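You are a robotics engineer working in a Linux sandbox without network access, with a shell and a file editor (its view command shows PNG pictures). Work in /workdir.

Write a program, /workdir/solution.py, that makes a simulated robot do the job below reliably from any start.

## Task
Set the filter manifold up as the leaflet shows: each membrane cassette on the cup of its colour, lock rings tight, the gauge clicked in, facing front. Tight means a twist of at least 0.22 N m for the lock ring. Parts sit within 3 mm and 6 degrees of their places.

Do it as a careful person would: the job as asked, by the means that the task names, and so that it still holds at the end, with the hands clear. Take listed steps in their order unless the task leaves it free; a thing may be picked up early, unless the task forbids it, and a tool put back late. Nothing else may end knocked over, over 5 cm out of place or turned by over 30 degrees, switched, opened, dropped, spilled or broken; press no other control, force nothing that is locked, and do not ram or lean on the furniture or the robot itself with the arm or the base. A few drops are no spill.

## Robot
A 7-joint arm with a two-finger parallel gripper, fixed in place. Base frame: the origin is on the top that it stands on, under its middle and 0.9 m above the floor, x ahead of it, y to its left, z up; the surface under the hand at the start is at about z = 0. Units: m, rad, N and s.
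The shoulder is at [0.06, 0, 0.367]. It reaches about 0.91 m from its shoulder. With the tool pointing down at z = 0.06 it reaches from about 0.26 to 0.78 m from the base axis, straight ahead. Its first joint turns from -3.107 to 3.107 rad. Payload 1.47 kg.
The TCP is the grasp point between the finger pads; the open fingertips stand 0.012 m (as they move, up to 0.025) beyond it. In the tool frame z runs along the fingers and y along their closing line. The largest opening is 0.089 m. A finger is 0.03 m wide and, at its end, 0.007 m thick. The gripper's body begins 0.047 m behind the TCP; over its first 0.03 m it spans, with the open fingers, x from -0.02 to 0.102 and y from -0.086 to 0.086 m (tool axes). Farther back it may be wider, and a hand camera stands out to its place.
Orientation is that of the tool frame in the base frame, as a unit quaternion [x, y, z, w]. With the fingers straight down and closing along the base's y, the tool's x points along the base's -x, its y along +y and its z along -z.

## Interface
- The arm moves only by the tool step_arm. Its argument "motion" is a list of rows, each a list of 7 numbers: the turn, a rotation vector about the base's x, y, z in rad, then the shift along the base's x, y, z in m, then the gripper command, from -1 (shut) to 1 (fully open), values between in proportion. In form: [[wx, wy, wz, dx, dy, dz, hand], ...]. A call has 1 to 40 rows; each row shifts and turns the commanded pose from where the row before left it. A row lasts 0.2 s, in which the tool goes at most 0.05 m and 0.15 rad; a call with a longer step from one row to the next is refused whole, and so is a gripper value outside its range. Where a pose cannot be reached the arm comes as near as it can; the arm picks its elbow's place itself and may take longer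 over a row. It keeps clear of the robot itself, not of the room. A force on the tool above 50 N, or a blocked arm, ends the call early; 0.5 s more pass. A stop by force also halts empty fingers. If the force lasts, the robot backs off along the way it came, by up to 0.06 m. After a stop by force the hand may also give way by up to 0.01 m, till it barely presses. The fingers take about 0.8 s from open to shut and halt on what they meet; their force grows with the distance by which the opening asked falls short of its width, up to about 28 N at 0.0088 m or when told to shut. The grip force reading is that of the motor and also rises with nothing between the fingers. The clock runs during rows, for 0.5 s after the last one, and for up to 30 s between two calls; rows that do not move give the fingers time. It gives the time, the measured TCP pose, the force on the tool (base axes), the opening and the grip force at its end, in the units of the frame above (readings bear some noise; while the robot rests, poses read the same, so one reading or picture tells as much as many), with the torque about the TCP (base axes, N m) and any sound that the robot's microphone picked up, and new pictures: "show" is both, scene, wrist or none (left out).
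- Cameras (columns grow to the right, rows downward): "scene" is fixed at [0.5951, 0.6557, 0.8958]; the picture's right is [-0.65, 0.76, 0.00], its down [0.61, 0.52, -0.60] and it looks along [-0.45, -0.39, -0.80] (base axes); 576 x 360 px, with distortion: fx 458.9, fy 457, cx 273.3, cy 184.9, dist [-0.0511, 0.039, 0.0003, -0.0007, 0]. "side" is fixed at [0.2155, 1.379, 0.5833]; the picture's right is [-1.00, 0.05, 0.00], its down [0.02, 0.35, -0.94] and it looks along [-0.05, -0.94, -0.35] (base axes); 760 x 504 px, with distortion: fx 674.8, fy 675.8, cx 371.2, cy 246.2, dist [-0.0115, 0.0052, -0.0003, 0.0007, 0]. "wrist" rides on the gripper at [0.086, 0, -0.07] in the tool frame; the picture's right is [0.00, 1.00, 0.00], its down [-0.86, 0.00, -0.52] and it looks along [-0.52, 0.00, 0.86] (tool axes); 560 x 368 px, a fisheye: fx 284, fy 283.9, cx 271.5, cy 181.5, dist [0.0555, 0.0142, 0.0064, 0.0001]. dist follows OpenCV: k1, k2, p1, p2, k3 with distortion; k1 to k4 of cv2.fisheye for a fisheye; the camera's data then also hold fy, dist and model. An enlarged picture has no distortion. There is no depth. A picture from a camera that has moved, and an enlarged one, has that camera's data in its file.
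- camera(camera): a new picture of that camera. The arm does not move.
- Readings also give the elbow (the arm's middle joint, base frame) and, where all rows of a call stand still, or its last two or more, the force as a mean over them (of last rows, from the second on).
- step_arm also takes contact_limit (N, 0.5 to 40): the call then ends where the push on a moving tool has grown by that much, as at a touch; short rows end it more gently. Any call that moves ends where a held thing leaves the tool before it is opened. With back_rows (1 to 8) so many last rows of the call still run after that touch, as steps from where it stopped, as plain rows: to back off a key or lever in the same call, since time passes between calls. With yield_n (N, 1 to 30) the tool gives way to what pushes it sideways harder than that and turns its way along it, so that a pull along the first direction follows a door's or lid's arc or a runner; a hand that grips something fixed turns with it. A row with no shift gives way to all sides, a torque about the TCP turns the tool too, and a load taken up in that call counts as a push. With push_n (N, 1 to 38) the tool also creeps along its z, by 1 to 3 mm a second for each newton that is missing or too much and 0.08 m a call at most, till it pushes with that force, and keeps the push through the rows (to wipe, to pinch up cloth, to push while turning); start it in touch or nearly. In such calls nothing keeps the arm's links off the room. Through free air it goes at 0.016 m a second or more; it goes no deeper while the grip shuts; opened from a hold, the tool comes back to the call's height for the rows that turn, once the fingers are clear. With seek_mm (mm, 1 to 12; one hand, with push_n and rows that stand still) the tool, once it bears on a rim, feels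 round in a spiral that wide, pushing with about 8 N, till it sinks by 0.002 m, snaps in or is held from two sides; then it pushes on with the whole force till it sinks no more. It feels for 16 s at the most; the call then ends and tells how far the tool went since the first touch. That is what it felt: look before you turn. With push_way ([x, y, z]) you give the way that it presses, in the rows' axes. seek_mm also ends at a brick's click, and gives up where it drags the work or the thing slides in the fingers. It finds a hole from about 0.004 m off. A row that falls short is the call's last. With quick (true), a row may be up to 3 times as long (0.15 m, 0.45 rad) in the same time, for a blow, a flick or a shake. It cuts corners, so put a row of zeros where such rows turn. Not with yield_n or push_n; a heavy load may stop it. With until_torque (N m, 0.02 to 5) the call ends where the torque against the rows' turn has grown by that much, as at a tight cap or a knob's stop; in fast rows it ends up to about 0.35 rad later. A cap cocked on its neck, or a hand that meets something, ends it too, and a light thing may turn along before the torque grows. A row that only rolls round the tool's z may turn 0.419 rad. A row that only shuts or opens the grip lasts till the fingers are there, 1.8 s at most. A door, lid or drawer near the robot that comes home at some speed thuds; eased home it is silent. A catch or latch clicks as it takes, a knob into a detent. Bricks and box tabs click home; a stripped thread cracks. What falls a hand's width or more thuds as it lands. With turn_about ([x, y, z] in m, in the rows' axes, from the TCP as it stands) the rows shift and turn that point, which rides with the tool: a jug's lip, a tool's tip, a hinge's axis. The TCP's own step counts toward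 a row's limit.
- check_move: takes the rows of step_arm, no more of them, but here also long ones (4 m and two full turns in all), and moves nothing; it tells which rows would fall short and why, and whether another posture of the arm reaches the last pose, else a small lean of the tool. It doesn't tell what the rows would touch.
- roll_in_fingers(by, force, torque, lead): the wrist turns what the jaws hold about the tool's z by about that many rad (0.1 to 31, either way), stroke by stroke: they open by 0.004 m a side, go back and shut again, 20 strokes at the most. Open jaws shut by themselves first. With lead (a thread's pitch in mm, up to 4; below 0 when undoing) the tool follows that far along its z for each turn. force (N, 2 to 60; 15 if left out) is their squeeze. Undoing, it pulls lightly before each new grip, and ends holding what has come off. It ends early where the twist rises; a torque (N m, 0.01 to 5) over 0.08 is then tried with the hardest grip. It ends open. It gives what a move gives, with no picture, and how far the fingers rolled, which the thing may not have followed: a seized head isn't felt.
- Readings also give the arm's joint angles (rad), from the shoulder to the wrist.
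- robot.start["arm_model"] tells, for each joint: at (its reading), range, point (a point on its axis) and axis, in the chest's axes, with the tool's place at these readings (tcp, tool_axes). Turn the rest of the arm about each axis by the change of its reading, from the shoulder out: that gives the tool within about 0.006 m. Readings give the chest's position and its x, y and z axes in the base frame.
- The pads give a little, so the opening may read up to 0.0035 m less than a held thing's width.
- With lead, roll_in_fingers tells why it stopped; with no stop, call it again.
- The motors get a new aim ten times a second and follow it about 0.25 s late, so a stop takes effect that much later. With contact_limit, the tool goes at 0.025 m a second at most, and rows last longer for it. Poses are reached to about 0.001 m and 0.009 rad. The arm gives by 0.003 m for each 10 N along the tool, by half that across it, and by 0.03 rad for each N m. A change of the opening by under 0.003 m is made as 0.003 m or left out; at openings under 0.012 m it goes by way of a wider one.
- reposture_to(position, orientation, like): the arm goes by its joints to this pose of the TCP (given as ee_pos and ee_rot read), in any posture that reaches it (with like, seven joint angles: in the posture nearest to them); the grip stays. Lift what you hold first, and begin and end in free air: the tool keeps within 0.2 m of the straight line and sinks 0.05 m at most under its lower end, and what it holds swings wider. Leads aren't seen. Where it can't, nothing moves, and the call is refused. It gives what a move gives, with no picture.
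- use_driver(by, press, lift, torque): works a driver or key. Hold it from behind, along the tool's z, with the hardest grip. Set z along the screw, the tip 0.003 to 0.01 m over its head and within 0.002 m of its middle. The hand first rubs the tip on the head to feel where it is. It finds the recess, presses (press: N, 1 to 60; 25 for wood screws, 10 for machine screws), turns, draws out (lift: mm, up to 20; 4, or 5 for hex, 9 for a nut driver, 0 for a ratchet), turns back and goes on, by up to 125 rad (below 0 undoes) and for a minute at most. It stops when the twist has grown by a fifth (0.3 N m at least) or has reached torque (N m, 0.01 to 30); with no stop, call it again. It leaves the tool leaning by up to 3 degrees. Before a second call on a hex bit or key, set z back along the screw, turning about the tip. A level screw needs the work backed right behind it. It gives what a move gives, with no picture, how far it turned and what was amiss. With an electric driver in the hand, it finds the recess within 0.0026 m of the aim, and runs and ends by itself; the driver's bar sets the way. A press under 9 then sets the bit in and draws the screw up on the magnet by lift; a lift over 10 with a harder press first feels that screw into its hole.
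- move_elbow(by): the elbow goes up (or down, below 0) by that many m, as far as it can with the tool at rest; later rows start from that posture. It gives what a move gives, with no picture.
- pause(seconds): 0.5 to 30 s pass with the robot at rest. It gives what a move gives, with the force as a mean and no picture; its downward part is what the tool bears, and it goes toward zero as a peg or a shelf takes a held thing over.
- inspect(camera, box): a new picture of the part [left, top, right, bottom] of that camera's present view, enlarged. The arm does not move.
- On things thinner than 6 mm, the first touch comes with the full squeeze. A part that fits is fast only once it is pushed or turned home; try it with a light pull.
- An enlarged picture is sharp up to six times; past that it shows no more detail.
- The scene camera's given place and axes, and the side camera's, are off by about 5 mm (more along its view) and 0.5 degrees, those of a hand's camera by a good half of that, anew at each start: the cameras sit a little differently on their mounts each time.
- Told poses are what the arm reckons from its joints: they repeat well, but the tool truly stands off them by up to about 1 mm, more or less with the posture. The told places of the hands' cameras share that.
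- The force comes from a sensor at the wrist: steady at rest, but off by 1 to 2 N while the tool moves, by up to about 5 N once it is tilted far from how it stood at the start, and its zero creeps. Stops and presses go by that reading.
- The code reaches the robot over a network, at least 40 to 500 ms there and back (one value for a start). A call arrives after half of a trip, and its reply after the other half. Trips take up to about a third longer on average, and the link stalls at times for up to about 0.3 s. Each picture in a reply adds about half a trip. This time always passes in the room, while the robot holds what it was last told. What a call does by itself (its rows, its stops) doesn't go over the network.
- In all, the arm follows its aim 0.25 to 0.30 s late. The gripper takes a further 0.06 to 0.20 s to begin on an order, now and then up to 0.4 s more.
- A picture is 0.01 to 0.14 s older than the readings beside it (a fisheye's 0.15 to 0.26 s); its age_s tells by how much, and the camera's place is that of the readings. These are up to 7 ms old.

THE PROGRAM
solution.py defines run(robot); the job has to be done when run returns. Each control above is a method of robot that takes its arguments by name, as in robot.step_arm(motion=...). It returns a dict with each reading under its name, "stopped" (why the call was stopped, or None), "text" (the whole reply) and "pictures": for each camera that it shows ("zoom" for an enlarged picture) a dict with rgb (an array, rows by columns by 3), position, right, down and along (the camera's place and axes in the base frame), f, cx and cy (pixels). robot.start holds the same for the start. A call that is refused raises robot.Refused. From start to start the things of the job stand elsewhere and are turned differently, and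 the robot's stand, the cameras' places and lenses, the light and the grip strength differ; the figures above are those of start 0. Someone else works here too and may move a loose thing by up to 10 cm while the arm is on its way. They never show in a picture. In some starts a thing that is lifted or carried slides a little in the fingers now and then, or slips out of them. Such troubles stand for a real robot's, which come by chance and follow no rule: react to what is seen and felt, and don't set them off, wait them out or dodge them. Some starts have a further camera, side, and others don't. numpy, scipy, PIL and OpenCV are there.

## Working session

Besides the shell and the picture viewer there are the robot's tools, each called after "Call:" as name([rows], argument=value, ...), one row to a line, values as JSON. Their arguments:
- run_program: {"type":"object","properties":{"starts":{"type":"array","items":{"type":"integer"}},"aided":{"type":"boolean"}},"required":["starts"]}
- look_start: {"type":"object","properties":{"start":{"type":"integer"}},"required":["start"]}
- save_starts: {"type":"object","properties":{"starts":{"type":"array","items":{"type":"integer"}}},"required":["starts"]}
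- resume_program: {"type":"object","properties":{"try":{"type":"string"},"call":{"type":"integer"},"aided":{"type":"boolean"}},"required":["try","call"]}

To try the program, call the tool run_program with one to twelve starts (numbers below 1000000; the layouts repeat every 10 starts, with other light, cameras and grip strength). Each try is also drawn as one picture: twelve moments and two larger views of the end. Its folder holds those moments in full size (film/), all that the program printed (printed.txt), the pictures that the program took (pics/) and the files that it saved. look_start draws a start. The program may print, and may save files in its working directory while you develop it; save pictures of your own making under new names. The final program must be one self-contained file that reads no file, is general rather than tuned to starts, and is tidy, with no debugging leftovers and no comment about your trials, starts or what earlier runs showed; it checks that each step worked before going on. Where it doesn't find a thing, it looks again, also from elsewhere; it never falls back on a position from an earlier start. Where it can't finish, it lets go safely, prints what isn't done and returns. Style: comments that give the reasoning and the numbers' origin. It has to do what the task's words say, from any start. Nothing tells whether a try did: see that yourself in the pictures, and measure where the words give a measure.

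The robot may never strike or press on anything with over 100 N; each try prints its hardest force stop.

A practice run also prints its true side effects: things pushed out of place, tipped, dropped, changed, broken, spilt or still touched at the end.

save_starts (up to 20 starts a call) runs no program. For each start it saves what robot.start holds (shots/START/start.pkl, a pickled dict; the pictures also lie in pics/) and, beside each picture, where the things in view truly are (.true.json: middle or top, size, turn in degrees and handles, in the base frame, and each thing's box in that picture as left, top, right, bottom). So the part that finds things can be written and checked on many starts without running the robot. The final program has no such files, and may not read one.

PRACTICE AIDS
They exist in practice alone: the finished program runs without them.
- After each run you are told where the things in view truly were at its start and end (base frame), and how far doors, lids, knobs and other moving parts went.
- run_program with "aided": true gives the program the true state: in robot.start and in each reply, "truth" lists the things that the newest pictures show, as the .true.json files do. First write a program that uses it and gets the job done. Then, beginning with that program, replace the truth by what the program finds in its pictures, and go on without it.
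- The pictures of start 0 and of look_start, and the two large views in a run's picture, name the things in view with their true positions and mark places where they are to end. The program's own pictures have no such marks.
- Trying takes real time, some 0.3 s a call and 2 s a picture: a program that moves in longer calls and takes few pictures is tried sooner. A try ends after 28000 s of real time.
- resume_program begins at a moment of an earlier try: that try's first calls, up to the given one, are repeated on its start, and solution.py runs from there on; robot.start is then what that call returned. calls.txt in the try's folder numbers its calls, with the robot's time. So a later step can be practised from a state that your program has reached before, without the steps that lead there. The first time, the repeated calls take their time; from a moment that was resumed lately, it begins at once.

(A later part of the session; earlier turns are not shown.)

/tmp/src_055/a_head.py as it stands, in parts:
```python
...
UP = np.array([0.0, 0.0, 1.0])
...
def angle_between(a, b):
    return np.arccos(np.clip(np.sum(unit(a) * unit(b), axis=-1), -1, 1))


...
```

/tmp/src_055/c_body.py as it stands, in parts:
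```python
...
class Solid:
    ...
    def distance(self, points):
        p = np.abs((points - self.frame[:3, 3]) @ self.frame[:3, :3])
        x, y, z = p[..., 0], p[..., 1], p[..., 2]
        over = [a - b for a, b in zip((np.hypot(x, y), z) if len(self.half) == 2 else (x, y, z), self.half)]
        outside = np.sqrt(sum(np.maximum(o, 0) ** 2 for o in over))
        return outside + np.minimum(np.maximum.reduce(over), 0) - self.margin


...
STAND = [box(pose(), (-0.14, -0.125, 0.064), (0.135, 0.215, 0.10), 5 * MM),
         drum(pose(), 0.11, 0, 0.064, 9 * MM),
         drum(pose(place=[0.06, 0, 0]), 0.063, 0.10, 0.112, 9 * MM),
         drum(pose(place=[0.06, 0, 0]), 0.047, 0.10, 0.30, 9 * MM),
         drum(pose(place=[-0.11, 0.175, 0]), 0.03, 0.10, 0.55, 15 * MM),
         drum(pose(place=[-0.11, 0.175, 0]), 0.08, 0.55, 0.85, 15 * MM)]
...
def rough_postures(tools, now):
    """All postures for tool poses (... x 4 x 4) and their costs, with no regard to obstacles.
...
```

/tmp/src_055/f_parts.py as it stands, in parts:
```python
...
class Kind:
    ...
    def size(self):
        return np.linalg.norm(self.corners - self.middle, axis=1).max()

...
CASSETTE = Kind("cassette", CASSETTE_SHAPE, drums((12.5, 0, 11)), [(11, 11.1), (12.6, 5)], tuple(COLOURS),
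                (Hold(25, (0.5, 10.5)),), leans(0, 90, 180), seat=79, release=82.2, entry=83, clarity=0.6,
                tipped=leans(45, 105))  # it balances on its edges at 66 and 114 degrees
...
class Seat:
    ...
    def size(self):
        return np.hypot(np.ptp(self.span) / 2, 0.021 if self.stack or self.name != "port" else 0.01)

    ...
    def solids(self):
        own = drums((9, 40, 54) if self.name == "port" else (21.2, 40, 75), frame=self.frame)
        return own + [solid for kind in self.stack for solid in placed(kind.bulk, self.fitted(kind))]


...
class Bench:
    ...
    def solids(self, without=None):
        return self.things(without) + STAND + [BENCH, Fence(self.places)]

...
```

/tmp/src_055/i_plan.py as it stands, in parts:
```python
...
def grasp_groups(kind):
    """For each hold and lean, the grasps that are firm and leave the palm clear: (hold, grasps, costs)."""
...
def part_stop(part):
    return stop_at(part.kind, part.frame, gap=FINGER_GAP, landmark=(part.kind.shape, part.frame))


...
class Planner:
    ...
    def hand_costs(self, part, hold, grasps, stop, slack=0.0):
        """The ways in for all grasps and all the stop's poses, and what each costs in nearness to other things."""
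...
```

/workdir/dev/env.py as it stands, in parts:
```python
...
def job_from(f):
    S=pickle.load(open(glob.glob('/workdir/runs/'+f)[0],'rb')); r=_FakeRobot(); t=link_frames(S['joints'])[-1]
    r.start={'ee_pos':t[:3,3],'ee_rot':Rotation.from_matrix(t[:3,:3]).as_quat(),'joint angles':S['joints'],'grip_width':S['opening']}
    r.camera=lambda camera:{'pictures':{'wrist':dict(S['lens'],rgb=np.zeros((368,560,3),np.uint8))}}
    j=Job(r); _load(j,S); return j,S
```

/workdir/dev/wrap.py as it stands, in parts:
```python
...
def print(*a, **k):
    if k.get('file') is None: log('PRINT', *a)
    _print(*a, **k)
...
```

```bash
cd /workdir; cat src/i_plan.py
```

```text
# ---------------------------------------------------------------------------------------------
# Choosing grasps.  A grasp is the tool's pose in the part's frame.  The hand may lean about the
# fingers' closing line by any angle, which serves beside the stand, far out, and for fallen parts.
# ---------------------------------------------------------------------------------------------
FINGER_GAP = 6 * MM  # between a part and each open finger; parts are measured to about 1 mm
RELEASE_GAP = 3.5 * MM  # less will do for letting go, as the part is then midway between them
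SQUEEZE = 10 * MM  # asking for 8.8 mm less than a part's width gives the full grip
CLEAR_HEIGHT = 0.095  # the tallest loose part, a funnel, is 75 mm high
HOVER = 0.075  # from a lock ring, this lifts the fingertips 9 mm clear of its funnel
# A part's axis passes through one of these points of the pad: mm across it, and back from its tip.
PAD_POINTS = ((0, 0), (-9, 0), (9, 0), (0, 8), (0, 16))


@cache
def grasp_groups(kind):
    """For each hold and lean, the grasps that are firm and leave the palm clear: (hold, grasps, costs)."""
    groups = []
    for hold in kind.holds:
        width = hold.width * MM
        axis = np.arange(*hold.band, 0.5)[:, None] * MM * UP
        for lean in np.radians(range(-150, 151, 15)):
            pads = np.array([(x, 0, -back) for x, back in PAD_POINTS[:1 if lean == 0 else None]]) * MM
            pads += fingertip(width) * UP
            step = max(1, np.ptp(hold.band) // 20) * (1 if lean == 0 else 2)
            heights = np.arange(hold.band[0] - 4, hold.band[1], step) * MM
            axes = turn(2, hold.spin) @ turn(1, np.pi + lean)
            grasps = pose(axes, (heights[:, None, None] * UP - pads @ axes.T).reshape(-1, 3))
            x, _, z = np.moveaxis(carry(np.linalg.inv(grasps), axis) - fingertip(width) * UP, -1, 0)
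            touch = (np.abs(x) < PAD_HALF_WIDTH - MM) & (z < 0) & (z > 2 * MM - PAD_LENGTH)
            length = touch.sum(1) * 0.5 * MM
            centre = (touch @ axis[:, 2]) / np.maximum(touch.sum(1), 1)
            costs = 1.3 * abs(lean) + 6 * MM / (length + MM) + 8 * np.abs(centre - kind.middle[2])
            costs += 15 * np.abs(np.sum(touch * x, 1)) / np.maximum(touch.sum(1), 1)
            if kind is GAUGE:  # its head hides its stem from a camera that is under 0.5 rad off its axis
                costs += 2 * np.maximum(0.85 - angle_between((grasps @ CAMERA_ON_TOOL)[:, :3, 3], UP), 0)
            palm = hand_gap(grasps, hand_balls(width + 2 * FINGER_GAP), kind.bulk)
            good = (length >= (9 if hold.width == 40 else 4) * MM) & (palm > 0)
            if good.any():
                groups.append((hold, grasps[good], costs[good]))
    return sorted(groups, key=lambda group: group[2].min())


@dataclass(eq=False)
class Stop:
    """Where a part is picked up or put down: the poses it may have there, and how far it must rise to be free."""
    frames: np.ndarray
    rise: float = 20 * MM  # the longest stem is 14 mm
    gap: float = RELEASE_GAP
    landmark: tuple = None  # (shape, pose) of what the camera should see there
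    seat: Seat = None
    steady: bool = True  # the part stays as it is when let go


def stop_at(kind, frames, **details):
    frames = np.reshape(frames, (-1, 1, 4, 4))
    return Stop((frames if kind is GAUGE else frames @ SPINS).reshape(-1, 4, 4), **details)


def seat_stop(kind, seat):
    rise = (kind.entry - kind.release + 9) * MM
    return stop_at(kind, seat.place_of(kind.release), rise=rise, landmark=(seat.shape, seat.frame), seat=seat)


def part_stop(part):
    return stop_at(part.kind, part.frame, gap=FINGER_GAP, landmark=(part.kind.shape, part.frame))


def way_in(tools, rise):
    """Four poses for each tool pose: hovering over all loose things, halfway, straight above, and itself."""
    above = shifted(tools, rise * UP)
    hover = shifted(above, -max(0.06 - rise, 0.015) * tools[..., :3, 2])
    hover[..., 2, 3] = np.maximum(hover[..., 2, 3], CLEAR_HEIGHT + 0.025)
    return np.stack([hover, (hover + above) / 2, above, tools], -3)


@dataclass(eq=False)
class Leg:
    """The way in to a stop: the tool's poses, the posture at the first of them, and the part's pose at the last."""
    cost: float
    tools: np.ndarray
    joints: np.ndarray
    frame: np.ndarray


def unhandy(places):
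    """The arm has the most ways to reach a place 0.45 m from its column; how far some places are off that."""
    return np.abs(np.linalg.norm(places[..., :2] - SHOULDER[:2], axis=-1) - 0.45)


class Planner:
    def __init__(self, arm, eye, bench):
        self.arm, self.eye, self.bench = arm, eye, bench
        self.refused = []  # tool poses that the robot would not go to, or that did not serve

    def untried(self, tools):
        """Which tool poses differ from all the refused ones, by 4 degrees or 20 mm."""
        differences = np.abs(tools[..., None, :, :] - np.reshape(self.refused, (-1, 4, 4)))
        return (differences > [0.07, 0.07, 0.07, 0.02]).any((-1, -2)).all(-1)

    def hand_costs(self, part, hold, grasps, stop, slack=0.0):
        """The ways in for all grasps and all the stop's poses, and what each costs in nearness to other things."""
        solids, balls = self.bench.solids(part), hand_balls(hold.width * MM + 2 * stop.gap)
        ways = way_in(stop.frames @ grasps[:, None], stop.rise)
        # What the part stands on, or has rolled against, is bound to be close.
        foot = stop.frames[0, :3, 3]
        under = [solid for solid in solids if solid is BENCH or solid.distance(foot) < 0.03 and solid not in STAND]
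        shut = hand_balls(hold.width * MM)  # the tips stand further out once they have closed
        free = hand_gap(ways[:, :, 3], np.r_[balls, shut[shut[:, 3] == 0]], under) > -slack
        free[free] = self.untried(ways[free][:, 3]) & (hand_gap(ways[free][:, :3], balls, under) > -slack).all(1)
        room = hand_gap(ways[free], balls, [solid for solid in solids if solid not in under]).min(1)
        carried = (ways @ np.linalg.inv(grasps)[:, None, None])[free][:, :2]
        room = np.minimum(room, hand_gap(carried, as_balls(part.kind.corners), solids).min(1) + 6 * MM)
        costs = np.full(free.shape, np.inf)
        costs[free] = 1.5 * crowding(room, 0.012)
        return ways, costs

    def best_leg(self, part, hold, ways, costs, stop):
        """The best of the ways in for one grasp, counting the arm's posture and the camera's view."""
        opening, best = hold.width * MM + 2 * stop.gap, Leg(np.inf, None, None, None)
        free = np.flatnonzero(np.isfinite(costs))
        rough = costs[free] + rough_postures(ways[free][:, ::3], self.arm.joints)[1].min(-1).max(-1)
        for i, estimate in sorted(zip(free, rough), key=lambda item: item[1])[:10]:
            if estimate >= best.cost:
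                break
            cost, joints = posture_path(ways[i], hand_balls(opening), self.bench.solids(part), self.arm.joints)
            if np.isfinite(cost) and stop.landmark:
                others = self.bench.shapes(stop.frames[0, :3, 3], stop.landmark[1])
                share = self.eye.view_from(ways[i, 0], opening).outline(*stop.landmark, 5 * MM, others)[2]
                cost += 3 * max(0.8 - share, 0)
            if cost + costs[i] < best.cost:
                best = Leg(cost + costs[i], ways[i], joints[0], stop.frames[i])
        return best

    def leg(self, part, hold, grasp, stop):
        """The way to put a held part down at a stop, or None.  It may have slid, so the tips may just touch there."""
        ways, costs = self.hand_costs(part, hold, grasp[None], stop, slack=3.5 * MM)
        leg = self.best_leg(part, hold, ways[0], costs[0], stop) if np.isfinite(costs).any() else None
        return leg if leg and np.isfinite(leg.cost) else None

    def transfer(self, part, start, goal):
        """The best grasp that serves at both stops, as (hold, grasp, leg at the start), or None."""
        best, least = None, np.inf
        for hold, grasps, costs in grasp_groups(part.kind):
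            if least < costs.min() + 1.0:  # two legs cost about 1 at the best
                break
            ends = []
            for stop in (start, goal):
                ends.append(self.hand_costs(part, hold, grasps, stop))
                free = np.isfinite(ends[-1][1]).any(1)
                ends, grasps, costs = [(ways[free], more[free]) for ways, more in ends], grasps[free], costs[free]
            # A higher grasp often clears more turns of the hand, and so more postures of the arm.
            barred = sum(np.isinf(more).mean(1) for _, more in ends)
            promise = costs + barred + sum(more.min(1) for _, more in ends)
            for i in dict.fromkeys([*np.argsort(promise)[:1], *np.argsort(barred + 0.01 * costs)[:1]]):
                first = self.best_leg(part, hold, ends[0][0][i], ends[0][1][i], start)
                if costs[i] + first.cost < least:
                    total = costs[i] + first.cost + self.best_leg(part, hold, ends[1][0][i], ends[1][1][i], goal).cost
                    if total < least:
                        best, least = (hold, grasps[i], first), total
        return best

    def spots(self, part):
        """Up to three spots of bare bench for a part: roomy, handy for the arm, and near where it was."""
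        bench, spots = self.bench, []
        bare = bench.bare[:, :3]
        room = np.min([bench.bare[:, 3]] + [solid.distance(bare + 0.07 * UP) for solid in bench.solids(part)
                                            if solid is not BENCH], 0)
        room = np.min([room] + [solid.distance(bare) for solid in bench.things(part)], 0)
        merit = np.minimum(room, 0.14) - 0.25 * unhandy(bare) - 0.08 * np.linalg.norm(bare - part.middle, axis=1)
        for i in np.argsort(-merit):
            if len(spots) < 3 and room[i] > 0.045 and all(np.linalg.norm(bare[i] - spot) > 0.12 for spot in spots):
                spots.append(bare[i])
        return spots

    def parkings(self, part):
        """Stops at which to put a part down and take it anew, the handiest first.

        The nearer to upright the better.  One that is upside down has to go by way of its side, as the hand
        can't get under it, and one in a tight corner may first have to be moved as it lies.  Where the corners
        of leaning pads would meet the bench first, the part is let go a little above it.
        """
        kind, spots = part.kind, self.spots(part)
        holes = [hole for hole in sorted(self.bench.holes, key=unhandy)
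                 if all(np.linalg.norm((hole - other.middle)[:2]) > 0.035 for other in self.bench.loose)]
        upright = pose(turn(2, YAWS if kind is GAUGE else [0]), kind.in_rack * MM * UP)
        stops = [stop_at(kind, shifted(upright, hole)) for hole in holes if kind.in_rack]
        for axes in sorted(kind.rests + kind.tipped, key=lambda axes: -axes[2, 2]):
            ways_round = SPINS[:24 if abs(axes[2, 2]) < 0.99 else 1:12, None]
            frames = (SPINS @ kind.resting(axes) @ ways_round).reshape(-1, 4, 4)
            stops += [Stop(shifted(frames, spot + drop * UP), steady=not drop and any(axes is a for a in kind.rests))
                      for drop in (0, 5 * MM) for spot in spots]
        return stops

    def stroke(self, seat, tips, width, lengths):
        """A turn of the upright hand round a seat, with its tips at a height and closed to a width (both in mm).

        It is as many steps of 15 degrees long as there is room for, out of `lengths`.  Returns the tool's
        pose at its start, its angle, and the posture HOVER above that; or None.
        """
        balls, solids = hand_balls(width * MM + 2 * FINGER_GAP), self.bench.solids()
        tools = seat.place_of(tips) @ SPINS[::-1] @ pose(turn(1, np.pi), fingertip(width * MM) * UP)
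        around = [solid for solid in solids if solid.distance(seat.place_of(90)[:3, 3]) > 0.01]
        costs, untried = crowding(hand_gap(tools, balls, around), 0.008), self.untried(tools)
        best, least = None, np.inf
        for steps in lengths:
            bother = 6 / max(steps, 1)  # short strokes take many grips
            for first in range(len(tools) if least > bother + 1.5 else 0):
                turns = np.arange(first, first + steps + 1) % len(tools)
                if untried[first] and costs[turns].max() + bother < least:
                    path = np.array([shifted(tools[first], HOVER * UP), *tools[turns]])
                    cost, joints = posture_path(path, balls, solids, self.arm.joints)
                    if cost + costs[turns].max() + bother < least:
                        best, least = (tools[first], steps * YAWS[1], joints[0]), cost + costs[turns].max() + bother
        return best
```

```bash
cd /workdir; cat src/b_kin.py | sed -n 1,150p; grep -n "STAND" src/c_body.py src/f_parts.py | cut -c1-220
```

```text
# ---------------------------------------------------------------------------------------------
# Kinematics.  The lengths and ranges are those of robot.start["arm_model"].  The joints turn
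# about z and y in turn; each entry of LINKS leads from one joint to the next.
# ---------------------------------------------------------------------------------------------
LINKS = np.array([[0.06, 0, 0.367], [0, 0, 0], [0, 0, 0.293], [0.0525, 0, 0],
                  [-0.0775, 0, 0.3425], [0, 0, 0], [-0.076, 0, 0.097]])
SHOULDER = LINKS[0]
FLANGE_TO_TCP = pose(turn(2, np.pi), [0, 0, 0.1498])
JOINT_LOW = np.array([-3.05, -2.02, -3.05, -0.05, -3.05, -1.65, -3.05])
JOINT_HIGH = np.array([3.05, 2.05, 3.05, 3.15, 3.05, 3.1, 3.05])


def link_frames(joints):
    """The frames of the seven links and, last, of the tool, for joint angles (... x 7)."""
    frames, frame = [], np.eye(4)
    for i in range(7):
        frame = frame @ pose(turn(2 - i % 2, joints[..., i]), LINKS[i])
        frames.append(frame)
    return frames + [frame @ FLANGE_TO_TCP]


def solve_joints(tool, last_joint):
    """Closed-form inverse kinematics with the last joint as the free parameter.

    The last joint fixes the wrist's centre, its distance from the shoulder fixes the elbow's bend,
    and the forearm has to be square to the sixth axis.  That leaves two swivels of the elbow times
    two ways of the shoulder: the result is ... x 4 x 7, with NaN where there is no solution.
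    """
    link6 = tool[..., :3, :3] @ turn(2, -np.pi - np.asarray(last_joint))
    reach = tool[..., :3, 3] - link6 @ (LINKS[6] + FLANGE_TO_TCP[:3, 3]) - SHOULDER
    upper, fore = LINKS[2] + LINKS[3], LINKS[4]
    lengths = np.linalg.norm([upper, fore], axis=1)
    found = []
    with np.errstate(invalid="ignore", divide="ignore"):
        bend = np.arccos((np.sum(reach ** 2, -1) - np.sum(lengths ** 2)) / (2 * lengths.prod()))
        q4 = bend + np.arctan2(upper[0], upper[2]) - np.arctan2(fore[0], fore[2])
        chord = upper + turn(1, q4) @ fore
        lead = (q4 - np.arctan2(chord[..., 0], chord[..., 2]))[..., None]
        line, sixth = unit(reach), link6[..., 1]
        along = np.sum(line * sixth, -1, keepdims=True)
        across = unit(sixth - along * line)
        share = -along / np.tan(lead) / np.sqrt(1 - along ** 2)
        for swivel in (1, -1):
            side = share * across + swivel * np.sqrt(1 - share ** 2) * np.cross(line, across)
            forearm, hinge = line * np.cos(lead) + side * np.sin(lead), np.cross(line, side)
            link4 = np.stack([np.cross(hinge, forearm), hinge, forearm], -1)
            s, w = link4 @ turn(1, -q4), np.swapaxes(link4, -1, -2) @ link6
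            q5, q6 = np.arctan2(-w[..., 0, 1], w[..., 1, 1]), np.arctan2(-w[..., 2, 0], w[..., 2, 2])
            for way in (1, -1):
                q1 = np.arctan2(way * s[..., 1, 2], way * s[..., 0, 2])
                q2 = way * np.arccos(np.clip(s[..., 2, 2], -1, 1))
                q3 = np.arctan2(way * s[..., 2, 1], -way * s[..., 2, 0])
                found.append(np.stack(np.broadcast_arrays(q1, q2, q3, q4, q5, q6, wrap(last_joint)), -1))
    return np.stack(found, -2)


def joint_room(joints):
    """How far the nearest joint is from the end of its range (negative beyond it)."""
    return np.nan_to_num(np.minimum(joints - JOINT_LOW, JOINT_HIGH - joints).min(-1), nan=-1.0)


def tool_rates(joints):
    """The tool's pose, and its shift and turn for each joint's turn (... x 7 x 6).  A radian counts as 0.3 m."""
    frames = np.stack(link_frames(joints), -3)
    hand = frames[..., 7, :3, :]
    axes = np.stack([frames[..., i, :3, 2 - i % 2] for i in range(7)], -2)
    return hand, np.concatenate([np.cross(axes, hand[..., None, :, 3] - frames[..., :7, :3, 3]), 0.3 * axes], -1)


def agility(joints):
    """The tool's speed in its slowest direction, in m a rad: about 0.13 in plain postures and 0 in singular ones."""
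    return np.linalg.svd(tool_rates(joints)[1], compute_uv=False)[..., -1]


def follow(joints, tool):
    """Postures that reach `tool` from nearby ones with the least joint motion; NaN where none does."""
    for _ in range(7):
        hand, rates = tool_rates(joints)
        twist = np.cross(hand[..., :3], tool[..., :3, :3], axis=-2).sum(-1) / 2
        miss = np.concatenate([tool[..., :3, 3] - hand[..., 3], 0.3 * twist], -1)
        step = rates @ np.linalg.solve(np.swapaxes(rates, -1, -2) @ rates + 2e-5 * np.eye(6), miss[..., None])
        joints = joints + np.clip(step[..., 0], -0.3, 0.3)
    return np.where(np.linalg.norm(miss, axis=-1, keepdims=True) < 0.3 * MM, joints, np.nan)
src/c_body.py:43:STAND = [box(pose(), (-0.14, -0.125, 0.064), (0.135, 0.215, 0.10), 5 * MM),
src/f_parts.py:283:        return self.things(without) + STAND + [BENCH, Fence(self.places)]
```

```bash
cd /workdir; cat > /tmp/d1.py <<'E'
exec(open('/workdir/dev/env.py').read())
j,S=job_from('056_start397/s0243.pkl')
P=j.planner; b=j.bench
part=[p for p in b.loose if p.kind is CASSETTE and p.shade=='blue'][0]
print(part.frame, len(P.refused))
for s in b.solids(part):
    d=s.distance(part.middle)
    if d<0.2: print(type(s).__name__, d, s in STAND, {k:(np.round(v,3) if not hasattr(v,'shape') or np.size(v)<4 else np.round(v[:3,3],3)) for k,v in vars(s).items()})
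st=part_stop(part)
for hold,grasps,costs in grasp_groups(CASSETTE):
    ways,c=P.hand_costs(part,hold,grasps,st)
    f=np.isfinite(c)
    if f.any():
        w=ways[f]
        r=rough_postures(w[:,::3],j.arm.joints)[1].min(-1)
        print(hold.width, round(np.degrees(angle_between(grasps[0][:3,2],-UP))), len(grasps), f.sum(), 'hover ok',np.isfinite(r[:,0]).sum(),'end ok',np.isfinite(r[:,1]).sum(),'both',np.isfinite(r.max(1)).sum())
E
python /tmp/d1.py
```

```text
[[ 1.     -0.      0.0006  0.0375]
 [-0.      1.      0.0007  0.2157]
 [-0.0006 -0.0007  1.     -0.0002]
 [ 0.      0.      0.      1.    ]] 0
Solid 0.142479607040598 False {'frame': array([0.115, 0.352, 0.005]), 'half': array([0.012, 0.006]), 'margin': np.float64(0.002)}
Solid 0.16722142963002196 False {'frame': array([0.208, 0.152, 0.005]), 'half': array([0.012, 0.006]), 'margin': np.float64(0.002)}
Solid 0.19584316183871744 False {'frame': array([0.241, 0.289, 0.005]), 'half': array([0.018, 0.005]), 'margin': np.float64(0.002)}
Solid 0.1999795194730558 False {'frame': array([0.241, 0.289, 0.042]), 'half': array([0.014, 0.033]), 'margin': np.float64(0.002)}
Solid 0.053683886199185286 True {'frame': array([-0.003,  0.045,  0.082]), 'half': array([0.138, 0.17 , 0.018]), 'margin': np.float64(0.005)}
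Solid 0.09993200456504411 True {'frame': array([0.   , 0.   , 0.032]), 'half': array([0.11 , 0.032]), 'margin': np.float64(0.009)}
Solid 0.17166929455817606 True {'frame': array([0.06 , 0.   , 0.106]), 'half': array([0.063, 0.006]), 'margin': np.float64(0.009)}
Solid 0.18547713437809527 True {'frame': array([0.06, 0.  , 0.2 ]), 'half': array([0.047, 0.1  ]), 'margin': np.float64(0.009)}
Solid 0.14021060127765494 True {'frame': array([-0.11 ,  0.175,  0.325]), 'half': array([0.03 , 0.225]), 'margin': np.float64(0.015)}
Solid 0.003420299173847465 False {'frame': array([ 0. ,  0. , -0.5]), 'half': array([3. , 3. , 0.5]), 'margin': np.float64(0.002)}
```

```bash
cd /workdir; awk -F'[][ ]' '$2>=140' runs/056_start390/log.txt | grep -v "genexpr\|NONE park" | cut -c1-200 | head -75; ls runs/056_start390/*.pkl | grep /s | tr '\n' ' '
```

```text
[142 270s] travel True dev 0.07 (0s)
[147 276s] go_in short 0.1 F [-0.1, -0.2, 0.0] miss [0.3 0.3] (0s)
[148 277s] squeeze w 0.0316 F [-0.3, 0.1, 0.4] (0s)
[150 280s]    step_arm stop: stopped in row 6: the held thing left the tool; the commande heard None F [-0.2, -0.2, -0.1] z 0.1202
[150 280s] PRINT support (blue): the part slipped out of the fingers
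[151 282s]    TRUTH filter support [ -31. -126.   16.] tilt 89 yaw -55.0
[151 282s] === regain [  93.9 -267.3  120.2]
[166 304s] circle [  93.9 -267.3  120.2] views [45, 46, 47, 48] (2s)
[166 304s] candidates support spots 74 [[-31.0, -126.0, 16.0, 90], [-29.0, -124.0, 14.0, 52], [230.0, -112.0, 16.0, 90], [226.0, -77.0, 14.0, 52], [125.0, -168.0, 37.0, 0], [97.0, -265.0, 34.0, 52]] (
[174 346s]    locate_fallen [49, 50] q 0.53 at [ -45.7 -135.7   15.6] tilt 89.5 support err [-0.7 -0.  -0.2] truetilt 89 (5s)
[174 346s]    fit g/locate_askew [49, 50] q 0.18 at [ -34.3 -109.9   -2.6] tilt 42.4 support err [ 2.6  6.3 -6.1] truetilt 89
[174 346s]    fit g/locate_askew [49, 50] q 0.17 at [ -32.6 -108.1   -3.5] tilt 41.1 support err [ 3.1  7.8 -6.7] truetilt 89
[174 346s]    fit g/locate_askew [49, 50] q 0.34 at [ -47.7 -138.4   18.8] tilt 99.9 support err [-3.6 -2.  -0.2] truetilt 89
[174 346s]    fit g/locate_askew [49, 50] q 0.15 at [ -26.  -103.5   -0.9] tilt 50.4 support err [ 5.8  9.4 -6.1] truetilt 89
[174 346s]    fit g/locate_askew [49, 50] q 0.18 at [ -30.2 -109.9   -3.4] tilt 34.8 support err [ 4.5  7.2 -5.4] truetilt 89
[174 346s]    fit g/locate_askew [49, 50] q 0.16 at [ -28.3 -101.     2.2] tilt 63.1 support err [ 5.3 10.1 -6.1] truetilt 89
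[174 346s]    fit g/locate_askew [49, 50] q 0.17 at [ -29.6 -104.8   -0.9] tilt 49.2 support err [ 3.9  8.6 -5.8] truetilt 89
[174 346s]    fit g/locate_askew [49, 50] q 0.14 at [ -37.4 -107.2    3.8] tilt 57.9 support err [ 1.5  6.8 -3.1] truetilt 89
[174 346s]    locate_askew [49, 50] q 0.34 at [ -47.7 -138.4   18.8] tilt 99.9 support err [-3.6 -2.  -0.2] truetilt 89 (9s)
[174 346s] confirm None (17s)
[183 374s]    locate_fallen [51, 52] q 0.16 at [ 212.4 -117.8    3.6] tilt 52.4 support err [86.7 16.9 -9. ] truetilt 0 (6s)
[183 374s]    fit g/locate_askew [51, 52] q 0.17 at [ 227.3 -129.     6.4] tilt 4.4 support err [94.7 15.7  0.3] truetilt 0
[183 374s]    fit g/locate_askew [51, 52] q 0.13 at [ 222.5 -126.5    7.1] tilt 16.7 support err [92.8 15.9  0.4] truetilt 0
[183 374s]    fit g/locate_askew [51, 52] q 0.17 at [ 231.3 -131.1    7.7] tilt 5.3 support err [96.8 15.4  1.6] truetilt 0
[183 374s]    fit g/locate_askew [51, 52] q 0.14 at [ 232.2 -126.9    7.5] tilt 11.9 support err [97.4 16.1  1.1] truetilt 0
[183 374s]    fit g/locate_askew [51, 52] q 0.17 at [ 226.  -123.1   19.6] tilt 34.3 support err [99.9 16.3 10.7] truetilt 0
[183 374s]    fit g/locate_askew [51, 52] q 0.15 at [ 225.  -127.4    8.1] tilt 11.3 support err [94.  15.9  1.8] truetilt 0
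[183 374s]    fit g/locate_askew [51, 52] q 0.16 at [ 223.3 -122.6   -3.3] tilt 27.1 support err [ 92.   15.9 -11.2] truetilt 0
[183 374s]    fit g/locate_askew [51, 52] q 0.17 at [ 229.4 -118.1   23.8] tilt 46.3 support err [101.3  16.6  12.6] truetilt 0
[183 374s]    locate_askew [51, 52] q 0.16 at [ 223.3 -122.6   -3.3] tilt 27.1 support err [ 92.   15.9 -11.2] truetilt 0 (13s)
[183 374s] confirm None (21s)
[188 400s] REFUSED reposture_to it found no way there; nothing moved ([-0.04, -0.38, -0.54, 2.87, 1.23, 0.16, 0.02], [0.64, -0.52, -1.13, 2.95, 2.26, -0.62, -0.18])
[190 402s] REFUSED reposture_to it found no way there; nothing moved ([0.3, -0.45, -0.84, 2.91, 1.73, -0.23, -0.07], [0.64, -0.52, -1.13, 2.95, 2.26, -0.62, -0.18])
[192 403s] REFUSED reposture_to it found no way there; nothing moved ([0.46, -0.48, -0.97, 2.93, 2.0, -0.42, -0.12], [0.64, -0.52, -1.13, 2.95, 2.26, -0.62, -0.18])
[194 404s] REFUSED reposture_to it found no way there; nothing moved ([0.54, -0.49, -1.04, 2.94, 2.13, -0.51, -0.15], [0.64, -0.52, -1.13, 2.95, 2.26, -0.62, -0.18])
[196 404s] REFUSED reposture_to it found no way there; nothing moved ([0.54, -0.49, -1.04, 2.94, 2.13, -0.51, -0.15], [0.64, -0.52, -1.13, 2.95, 2.26, -0.62, -0.18])
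[198 406s] REFUSED reposture_to it found no way there; nothing moved ([0.58, -0.5, -1.07, 2.95, 2.2, -0.56, -0.16], [0.64, -0.52, -1.13, 2.95, 2.26, -0.62, -0.18])
[200 407s] REFUSED reposture_to it found no way there; nothing moved ([0.61, -0.5, -1.1, 2.95, 2.23, -0.59, -0.17], [0.64, -0.52, -1.13, 2.95, 2.26, -0.62, -0.18])
[202 408s] REFUSED reposture_to it found no way there; nothing moved ([0.61, -0.5, -1.1, 2.95, 2.25, -0.6, -0.17], [0.64, -0.52, -1.13, 2.95, 2.26, -0.62, -0.18])
[204 408s] REFUSED reposture_to it found no way there; nothing moved ([0.61, -0.5, -1.1, 2.95, 2.25, -0.6, -0.17], [0.64, -0.52, -1.13, 2.95, 2.26, -0.62, -0.18])
[205 408s] REFUSED reposture_to it found no way there; nothing moved ([0.61, -0.5, -1.1, 2.95, 2.25, -0.6, -0.17], [0.63, -0.51, -1.12, 2.95, 2.26, -0.61, -0.18])
[207 409s] REFUSED reposture_to it found no way there; nothing moved ([0.61, -0.51, -1.09, 2.96, 2.25, -0.6, -0.17], [0.63, -0.51, -1.12, 2.95, 2.26, -0.61, -0.18])
[208 409s] REFUSED reposture_to it found no way there; nothing moved ([0.61, -0.51, -1.09, 2.96, 2.25, -0.6, -0.17], [0.62, -0.51, -1.11, 2.95, 2.25, -0.6, -0.18])
[211 410s] REFUSED reposture_to it found no way there; nothing moved ([0.61, -0.51, -1.09, 2.96, 2.25, -0.6, -0.17], [0.63, -0.51, -1.12, 2.95, 2.26, -0.61, -0.18])
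[214 411s] REFUSED reposture_to it found no way there; nothing moved ([0.61, -0.51, -1.09, 2.96, 2.25, -0.6, -0.17], [0.64, -0.52, -1.13, 2.95, 2.26, -0.62, -0.18])
[215 411s] REFUSED reposture_to it found no way there; nothing moved ([0.61, -0.51, -1.09, 2.96, 2.25, -0.6, -0.17], [0.62, -0.51, -1.11, 2.95, 2.26, -0.61, -0.18])
[216 411s] REFUSED reposture_to it found no way there; nothing moved ([0.61, -0.51, -1.09, 2.96, 2.25, -0.6, -0.17], [0.62, -0.51, -1.1, 2.96, 2.25, -0.6, -0.18])
[219 413s] REFUSED reposture_to it found no way there; nothing moved ([0.61, -0.51, -1.09, 2.96, 2.25, -0.6, -0.17], [0.62, -0.51, -1.11, 2.95, 2.26, -0.61, -0.18])
[222 414s] REFUSED reposture_to it found no way there; nothing moved ([0.61, -0.51, -1.09, 2.96, 2.25, -0.6, -0.17], [0.64, -0.52, -1.13, 2.95, 2.26, -0.62, -0.18])
[223 414s] REFUSED reposture_to it found no way there; nothing moved ([0.61, -0.51, -1.09, 2.96, 2.25, -0.6, -0.17], [0.62, -0.51, -1.11, 2.95, 2.26, -0.61, -0.18])
[226 415s] REFUSED reposture_to it found no way there; nothing moved ([0.61, -0.51, -1.09, 2.96, 2.25, -0.6, -0.17], [0.64, -0.52, -1.13, 2.95, 2.26, -0.62, -0.18])
[230 417s]    locate_fallen [53, 54] q 0.18 at [240.2 -83.3  16.3] tilt 89.6 support err [97.7 76.8 -6.6] truetilt 0 (5s)
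[230 417s]    fit g/locate_askew [53, 54] q 0.31 at [236.9 -66.6  18.9] tilt 117.6 support err [ 88.9  80.8 -11.9] truetilt 0
[230 417s]    fit g/locate_askew [53, 54] q 0.47 at [241.1 -49.8  18.1] tilt 123.5 support err [107.6  82.1 -14.3] truetilt 0
[230 417s]    fit g/locate_askew [53, 54] q 0.19 at [227.8 -72.8  22.6] tilt 148.6 support err [ 95.   82.1 -14.9] truetilt 0
[230 417s]    fit g/locate_askew [53, 54] q 0.21 at [224.6 -72.   21.7] tilt 147.8 support err [ 94.1  82.7 -15.7] truetilt 0
[230 417s]    fit g/locate_askew [53, 54] q 0.28 at [227.2 -99.2  -3.2] tilt 63.8 support err [ 94.7  62.1 -18.7] truetilt 0
[230 417s]    fit g/locate_askew [53, 54] q 0.25 at [238.2 -69.8  16. ] tilt 117.5 support err [ 90.2  77.9 -14.9] truetilt 0
[230 417s]    fit g/locate_askew [53, 54] q 0.15 at [228.1 -63.9  -5.5] tilt 16.4 support err [ 92.4  86.1 -12.2] truetilt 0
[230 417s]    fit g/locate_askew [53, 54] q 0.31 at [228.  -99.   -0.9] tilt 63.8 support err [ 95.5  62.2 -16.4] truetilt 0
[230 417s]    locate_askew [53, 54] q 0.47 at [241.1 -49.8  18.1] tilt 123.5 support err [107.6  82.1 -14.3] truetilt 0 (9s)
[230 417s] confirm None (16s)
[237 441s]    locate_fallen [55, 56] q 0.29 at [ 108.1 -160.1    4. ] tilt 51.9 support err [-13.2  -7.7  -8.5] truetilt 0 (4s)
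[237 441s]    fit g/locate_askew [55, 56] q 0.85 at [ 132.8 -147.     6.6] tilt 0.3 support err [-0.2 -1.   0.6] truetilt 0
[237 441s]    fit g/locate_askew [55, 56] q 0.85 at [ 132.9 -147.3    6.7] tilt 0.4 support err [-0.1 -1.2  0.7] truetilt 0
[237 441s]    fit g/locate_askew [55, 56] q 0.42 at [ 135.4 -150.4    6.7] tilt 5.8 support err [ 1.5 -3.   0.6] truetilt 0
[237 441s]    fit g/locate_askew [55, 56] q 0.15 at [ 128.4 -144.2   29.3] tilt 46.6 support err [ 2.  -8.6 18. ] truetilt 0
[237 441s]    fit g/locate_askew [55, 56] q 0.25 at [ 114.4 -146.1   24.7] tilt 56.5 support err [-5.1 -4.3 11.1] truetilt 0
[237 441s]    fit g/locate_askew [55, 56] q 0.24 at [ 114.4 -146.8   24.2] tilt 56.5 support err [-5.  -5.  10.6] truetilt 0
[237 441s]    fit g/locate_askew [55, 56] q 0.33 at [ 138.3 -150.     9.4] tilt 13.7 support err [ 1.4 -2.9  2.9] truetilt 0
[237 441s]    fit g/locate_askew [55, 56] q 0.23 at [ 137.9 -157.5   42. ] tilt 37.4 support err [  9.5 -20.7  32.5] truetilt 0
[237 441s]    locate_askew [55, 56] q 0.85 at [ 132.9 -147.3    6.7] tilt 0.4 support err [-0.1 -1.2  0.7] truetilt 0 (11s)
[237 441s] confirm None (17s)
[243 465s]    locate_fallen [57, 58] q 0.30 at [  96.8 -282.2    4.1] tilt 50.4 support err [-30.8 -75.4  -8. ] truetilt 0 (5s)
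[243 465s]    fit g/locate_askew [57, 58] q 0.07 at [  81.2 -241.2    6. ] tilt 50.0 support err [-27.2 -49.4  -6.1] truetilt 0
runs/056_start390/s0137.pkl runs/056_start390/s0485.pkl 
```

```bash
cd /workdir; sed -n 1,238p src/j_scout.py
```

```text
# ---------------------------------------------------------------------------------------------
# Taking stock of the bench.
# ---------------------------------------------------------------------------------------------
SWEEP_HEIGHT = 0.31  # keeps the fingertips 30 mm above a leaflet that hasn't been found yet


def stations(point):
    """Tool poses that have the camera look at a point from all round, 40 degrees off the vertical:
    steep enough to see past neighbours, flat enough to show a clear funnel's lines apart."""
    level = SPINS[::2, :3, :3] @ turn(1, np.pi)
    sight = level @ [-np.sin(0.7), 0, np.cos(0.7)]
    return np.concatenate([pose(axes, point - distance * sight - axes @ CAMERA_ON_TOOL[:3, 3])
                           for axes in (level, level @ turn(1, -0.35)) for distance in (0.25, 0.32)])


class Scout:
    def __init__(self, arm, eye, bench):
        self.arm, self.eye, self.bench = arm, eye, bench
        self.background = None  # the bench's clutter without the loose parts

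    def go_to(self, tool, floor=CLEAR_HEIGHT):
        balls, solids = hand_balls(self.arm.opening), self.bench.solids()
        cost, joints = posture_path(tool[None], balls, solids, self.arm.joints)
        return np.isfinite(cost) and self.arm.travel(joints[0], balls, solids, floor)

    def sweep(self, aside):
        """Wide pictures of all that the arm reaches: an arc looking inward at the stand, then one looking out."""
        self.arm.grip(FULL_OPENING)
        arcs = [(bearing, 0.33, np.pi) for bearing in range(-80, 81, 40)]
        arcs += [(bearing, 0.36, 0.2) for bearing in np.linspace(90, -90, 9)]
        views = []
        for bearing, radius, spin in arcs:
            way = turn(2, np.radians(bearing + aside))
            tool = pose(way @ turn(2, spin) @ turn(1, np.pi), way @ [radius, 0, SWEEP_HEIGHT] + [SHOULDER[0], 0, 0])
            if self.go_to(tool, SWEEP_HEIGHT - 0.025):
                views.append(self.eye.wide())
        return views

    def face(self, shape, frame, middle, earlier):
        """Go to where the camera sees a shape well, from another side than in the `earlier` views."""
        balls, solids = hand_balls(self.arm.opening), self.bench.solids()
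        tools = stations(middle)
        tools = tools[(hand_gap(tools, balls, solids) > 0.01) & (tools[:, 2, 3] > CLEAR_HEIGHT + 0.025)]
        sights = middle - (tools @ CAMERA_ON_TOOL)[:, :3, 3]
        costs = rough_postures(tools, self.arm.joints)[1].min(-1, initial=np.inf) + 6 * np.linalg.norm(sights, axis=1)
        for view in earlier:
            costs += 5 * np.maximum(0.9 - angle_between(sights, middle - view.eye), 0)
        if shape is GAUGE_SHAPE:  # from the side, its dial can't be told from its back
            costs += 12 * np.maximum(0.4 - np.abs(unit(sights) @ frame[:3, 1]), 0)
        others = self.bench.shapes(middle, frame)
        for i in np.flatnonzero(np.isfinite(costs)):
            share = self.eye.view_from(tools[i], self.arm.opening).outline(shape, frame, 6 * MM, others)[2]
            costs[i] += 4 * (1 - share)
        return any(np.isfinite(costs[i]) and self.go_to(tools[i]) for i in np.argsort(costs)[:6])

    def spins_over(self, seat):
        """Postures with the hand upright 60 mm over a seat that differ only in the last joint, by thirds of a turn."""
        balls, solids = hand_balls(self.arm.opening), self.bench.solids()
        tools = shifted(seat.frame, (seat.span[1] + 0.06) * UP) @ SPINS[::3] @ pose(turn(1, np.pi))
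        cost, path = min((posture_path(tool[None], balls, solids, self.arm.joints) for tool in tools),
                         key=lambda found: found[0])
        spins = np.array([[*path[0, :6], angle] for angle in (-2.1, 0, 2.1)]) if np.isfinite(cost) else []
        return [q for q in spins if hand_gap(link_frames(q[None])[-1], balls, solids) > 5 * MM
                and arm_gap(q[None], balls, solids) > 0]

    def calibrate(self):
        """Measure the cups, the port and the camera's mount in five views; False if they aren't seen.

        Turning only the last joint keeps the arm's own error the same, and so shows to 0.1 mm where the tool's
        axis lies in the picture.  The views from the side tell the camera's turn about that axis.
        """
        def look(posture):
            sides.append(self.eye.view_from(self.arm.tool, self.arm.opening))
            return [(posture, i, self.eye.close(seat.middle, seat.size + 0.01)) for i, seat in enumerate(seats)
                    if sides[-1].shows(seat.middle + grid(0.02, 0.02), 10).mean() > 0.8]

        seats, sides, shots = self.bench.seats, [], []
        for joints in self.spins_over(seats[1]):
            if self.arm.travel(joints, hand_balls(self.arm.opening), self.bench.solids(), CLEAR_HEIGHT):
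                shots += look(0)
        for posture in range(1, 6 - len(sides)):
            if self.face(seats[1].shape, seats[1].frame, seats[1].middle, sides):
                shots += look(posture)
        heights = np.array([np.mean(seat.span) * UP for seat in seats])
        for reach in (9, 2):
            sightings = []
            for posture, i, view in shots:
                (shape, frame), *others = seats[i].layers + self.bench.shapes(seats[i].middle, seats[i].frame)
                ways = (view.frame[:3, :3] * [1, 1, 2]).T  # the camera may be off the most along its view
                _, frame = climb([view], shape, frame, [(reach, 1.5), (1.5, 0.5)], ways, others)
                frame, quality = refine([view], shape, frame, freedom(3, 3, 0), others)
                if quality > 0.55:
                    sightings.append((posture, i, view, frame[:3, 3] + heights[i]))
            if len(sightings) < 6:
                return False
            middles = np.array([seat.frame[:3, 3] * [1, 1, 0] for seat in seats]) + heights
            self.bench.set_manifold(self.eye.calibrate(sightings, middles) - heights, [seat.name for seat in seats])
        return True

    def find_seats(self):
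        """Sweep till the manifold is found and measured, if need be again from in between; returns the views."""
        views = []
        for aside in (0, 11, -6):
            views += self.sweep(aside)
            self.bench.set_leaflets(find_leaflets(views))
            found = find_manifold(views, busy_spots(clutter(views)))
            if found:
                frame, colours = found
                places = carry(frame, np.outer([-CUP_SPACING, 0, CUP_SPACING, PORT_OFFSET], [1, 0, 0]))
                self.bench.set_manifold(places, [*colours, "port"])
                if self.calibrate():
                    self.bench.set_leaflets(find_leaflets(views))  # now with the camera's true mount
                    return views
        raise Failed("the manifold was not found")

    def survey(self):
        """Find the leaflets, the manifold and the parts, which stand upright to begin with."""
        self.arm.move(shifted(self.arm.tool, max(SWEEP_HEIGHT + 0.02 - self.arm.tool[2, 3], 0) * UP), step=0.04)
        views = self.find_seats()
        for aside, reach in ((None, 0.55), (17, 0.7), (-9, 2.0)):  # the parts are laid out beside the manifold
            if self.sought():
                if aside:
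                    views = self.sweep(aside) + views[:14]
                    self.bench.set_leaflets(find_leaflets(views))
                spots = busy_spots(clutter(views))
                near = np.linalg.norm(spots - self.bench.seats[1].frame[:3, 3], axis=1) < reach
                self.take_stock(views, spots[near], [], fallen=False)
        self.background = clutter(views)
        places = [part.frame[:3, 3] for part in self.bench.loose]
        self.bench.bare = bare_spots(self.background, places + [seat.frame[:3, 3] for seat in self.bench.seats])
        for place in places:
            self.background[np.linalg.norm(MAP - place, axis=-1) < 0.05] = 0.15

    def sought(self):
        """The kinds of which a part is missing, the plainest to see first, as they rule out their places."""
        return [kind for kind in (CASSETTE, RING, SUPPORT, GAUGE, FUNNEL) if self.bench.missing(kind)]

    def circle(self, place):
        """Wide pictures of a place on the bench from four sides."""
        self.arm.grip(FULL_OPENING)
        views, place = [], place * [1, 1, 0]
        while len(views) < 4 and self.face(RING_SHAPE, pose(place=place), place + 0.03 * UP, views):
            views.append(self.eye.wide())
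        return views

    def search(self, near):
        """Look for missing parts where the bench has changed, and ever further round the place of the trouble.

        A part may have been moved by 0.1 m, and one that has fallen may have rolled anywhere.
        """
        manifold, views, rejected = self.bench.seats[1].frame[:3, 3], [], []
        for look, where, centre, reach in ((self.circle, near, near, 0.14), (self.sweep, 6, near, 0.3),
                                           (self.circle, manifold, manifold, 0.24), (self.sweep, -11, near, 2.0)):
            if self.sought():
                views += look(where)
                cells = clutter(views)
                away = np.linalg.norm((MAP - centre)[..., :2], axis=-1)
                cells = np.where(away < reach, cells, np.minimum(cells, cells - self.background + 0.2))
                cells[(away > 2.5 * reach) | (Fence(self.bench.places).distance(MAP) < 0.06 - 0.1 * reach)] = 0
                self.take_stock(views, busy_spots(cells), rejected, fallen=True)
            if where is manifold:
                for kind in self.sought():
                    for seat in self.bench.seats_for(kind):
                        if self.bench.missing(kind) and kind not in seat.stack:
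                            self.look_on(seat, kind)

    def take_stock(self, views, spots, rejected, fallen):
        """Look for missing parts at some spots of the views, leaving out the places that have been `rejected`."""
        for kind in self.sought():
            for frame in self.candidates(views, kind, spots, rejected, fallen):
                if self.bench.missing(kind) and self.vacant(kind, frame, rejected):
                    part = self.confirm(kind, frame, fallen)
                    if part:
                        self.bench.add(part)
                    else:
                        rejected.append(Part(kind, frame, ""))

    def vacant(self, kind, frame, rejected):
        middle = carry(frame, [kind.middle])[0]
        taken = self.bench.loose + [part for part in rejected if part.kind is kind]
        return (all(solid.distance(middle) + solid.margin > MM for solid in self.bench.things() + STAND[:2])
                and all(np.linalg.norm((part.middle - middle)[:2]) > 0.015 for part in taken))

    def candidates(self, views, kind, spots, rejected, fallen):
        def suits(frame):
            share = 0.06 if kind is CASSETTE else 0.4  # at a rough pose the thin coloured rim is mostly missed
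            return (self.vacant(kind, frame, rejected)
                    and shade(views, kind.shape, frame, kind.skin, share) in self.bench.shades_sought(kind))

        holes, most = self.bench.holes, self.bench.missing(kind) + 3
        found = scan(views, kind.rough, kind.middle, kind.standing + kind.lying * fallen, spots, suits, most)
        if kind.in_rack and not fallen:  # the rack's next holes go first, as a dark gauge hardly shows against it
            for a, b in permutations(holes, 2):
                frame = pose(in_line([a, b])[:3, :3], 2 * a - b + kind.in_rack * MM * UP)
                if np.linalg.norm(a - b) < HOLE_SPACING + 0.01 and self.vacant(kind, frame, rejected):
                    found.append((1 + climb(views, kind.rough, frame, [(2, 2)])[0], frame))
        if fallen and kind.in_rack:
            found += scan(views, kind.rough, kind.middle, kind.lying, [h + RACK_HEIGHT * UP for h in holes], suits, 2)
        return foremost(found, most + 2 * bool(kind.in_rack))

    def confirm(self, kind, frame, fallen):
        """Look closely at what may be a part, from a second side if in doubt; returns it if it is one."""
        views, middle = [], carry(frame, [kind.middle])[0]
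        others = self.bench.shapes(middle)
        starts = frame @ SPINS[:24 if kind is GAUGE else 1:12]  # a gauge may face either way
        propped = fallen and any(solid.distance(middle) < kind.size for solid in self.bench.things() + STAND[:2])
        while len(views) < 2 and self.face(kind.shape, frame, middle, views):
            views.append(self.eye.close(middle, kind.size + (0.02 if fallen else 0.014)))
            fits = [locate(views, kind, start, 12, others, np.radians(range(-16, 17, 8))) for start in starts]
            if not fallen and max(quality for _, quality in fits) < 0.4 * kind.clarity:
                break
            if len(views) == 1 and (fallen or kind is GAUGE or fits[0][1] < 1.25 * kind.clarity):
                continue
            if fallen:
                fits.append(locate_fallen(views, kind, middle, others))
            if propped and max(quality for _, quality in fits) < 1.2 * kind.clarity:
                askew = locate_askew(views, kind, middle, others)
                if askew[1] > 1.2 * kind.clarity:  # so free a pose fits much by chance
                    fits.append(askew)
            found, quality = likeliest(views, kind, fits, others)
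            part = described(views, kind, found)
            shown = np.mean([view.outline(kind.shape, found, 3 * MM, others)[2] for view in views])
            if quality > kind.clarity and shown > 0.3 and self.vacant(kind, found, []):
                # The more ways it may lie, the sooner something else fits its outline, so then its shade counts too.
                if self.bench.lacks(part) or not fallen and kind is not CASSETTE:
                    return part
        return None

    def measure_seat(self, seat, *others):
        """Measure a seat from the posture in which the arm is to deal with it, so that the arm's own error cancels."""
        view = self.eye.close(seat.middle, seat.size + 0.008)
        frame = locate_seat(view, seat, [*self.bench.shapes(seat.middle, seat.frame), *others])
        if frame is not None:
            seat.frame = frame
        return frame is not None
```

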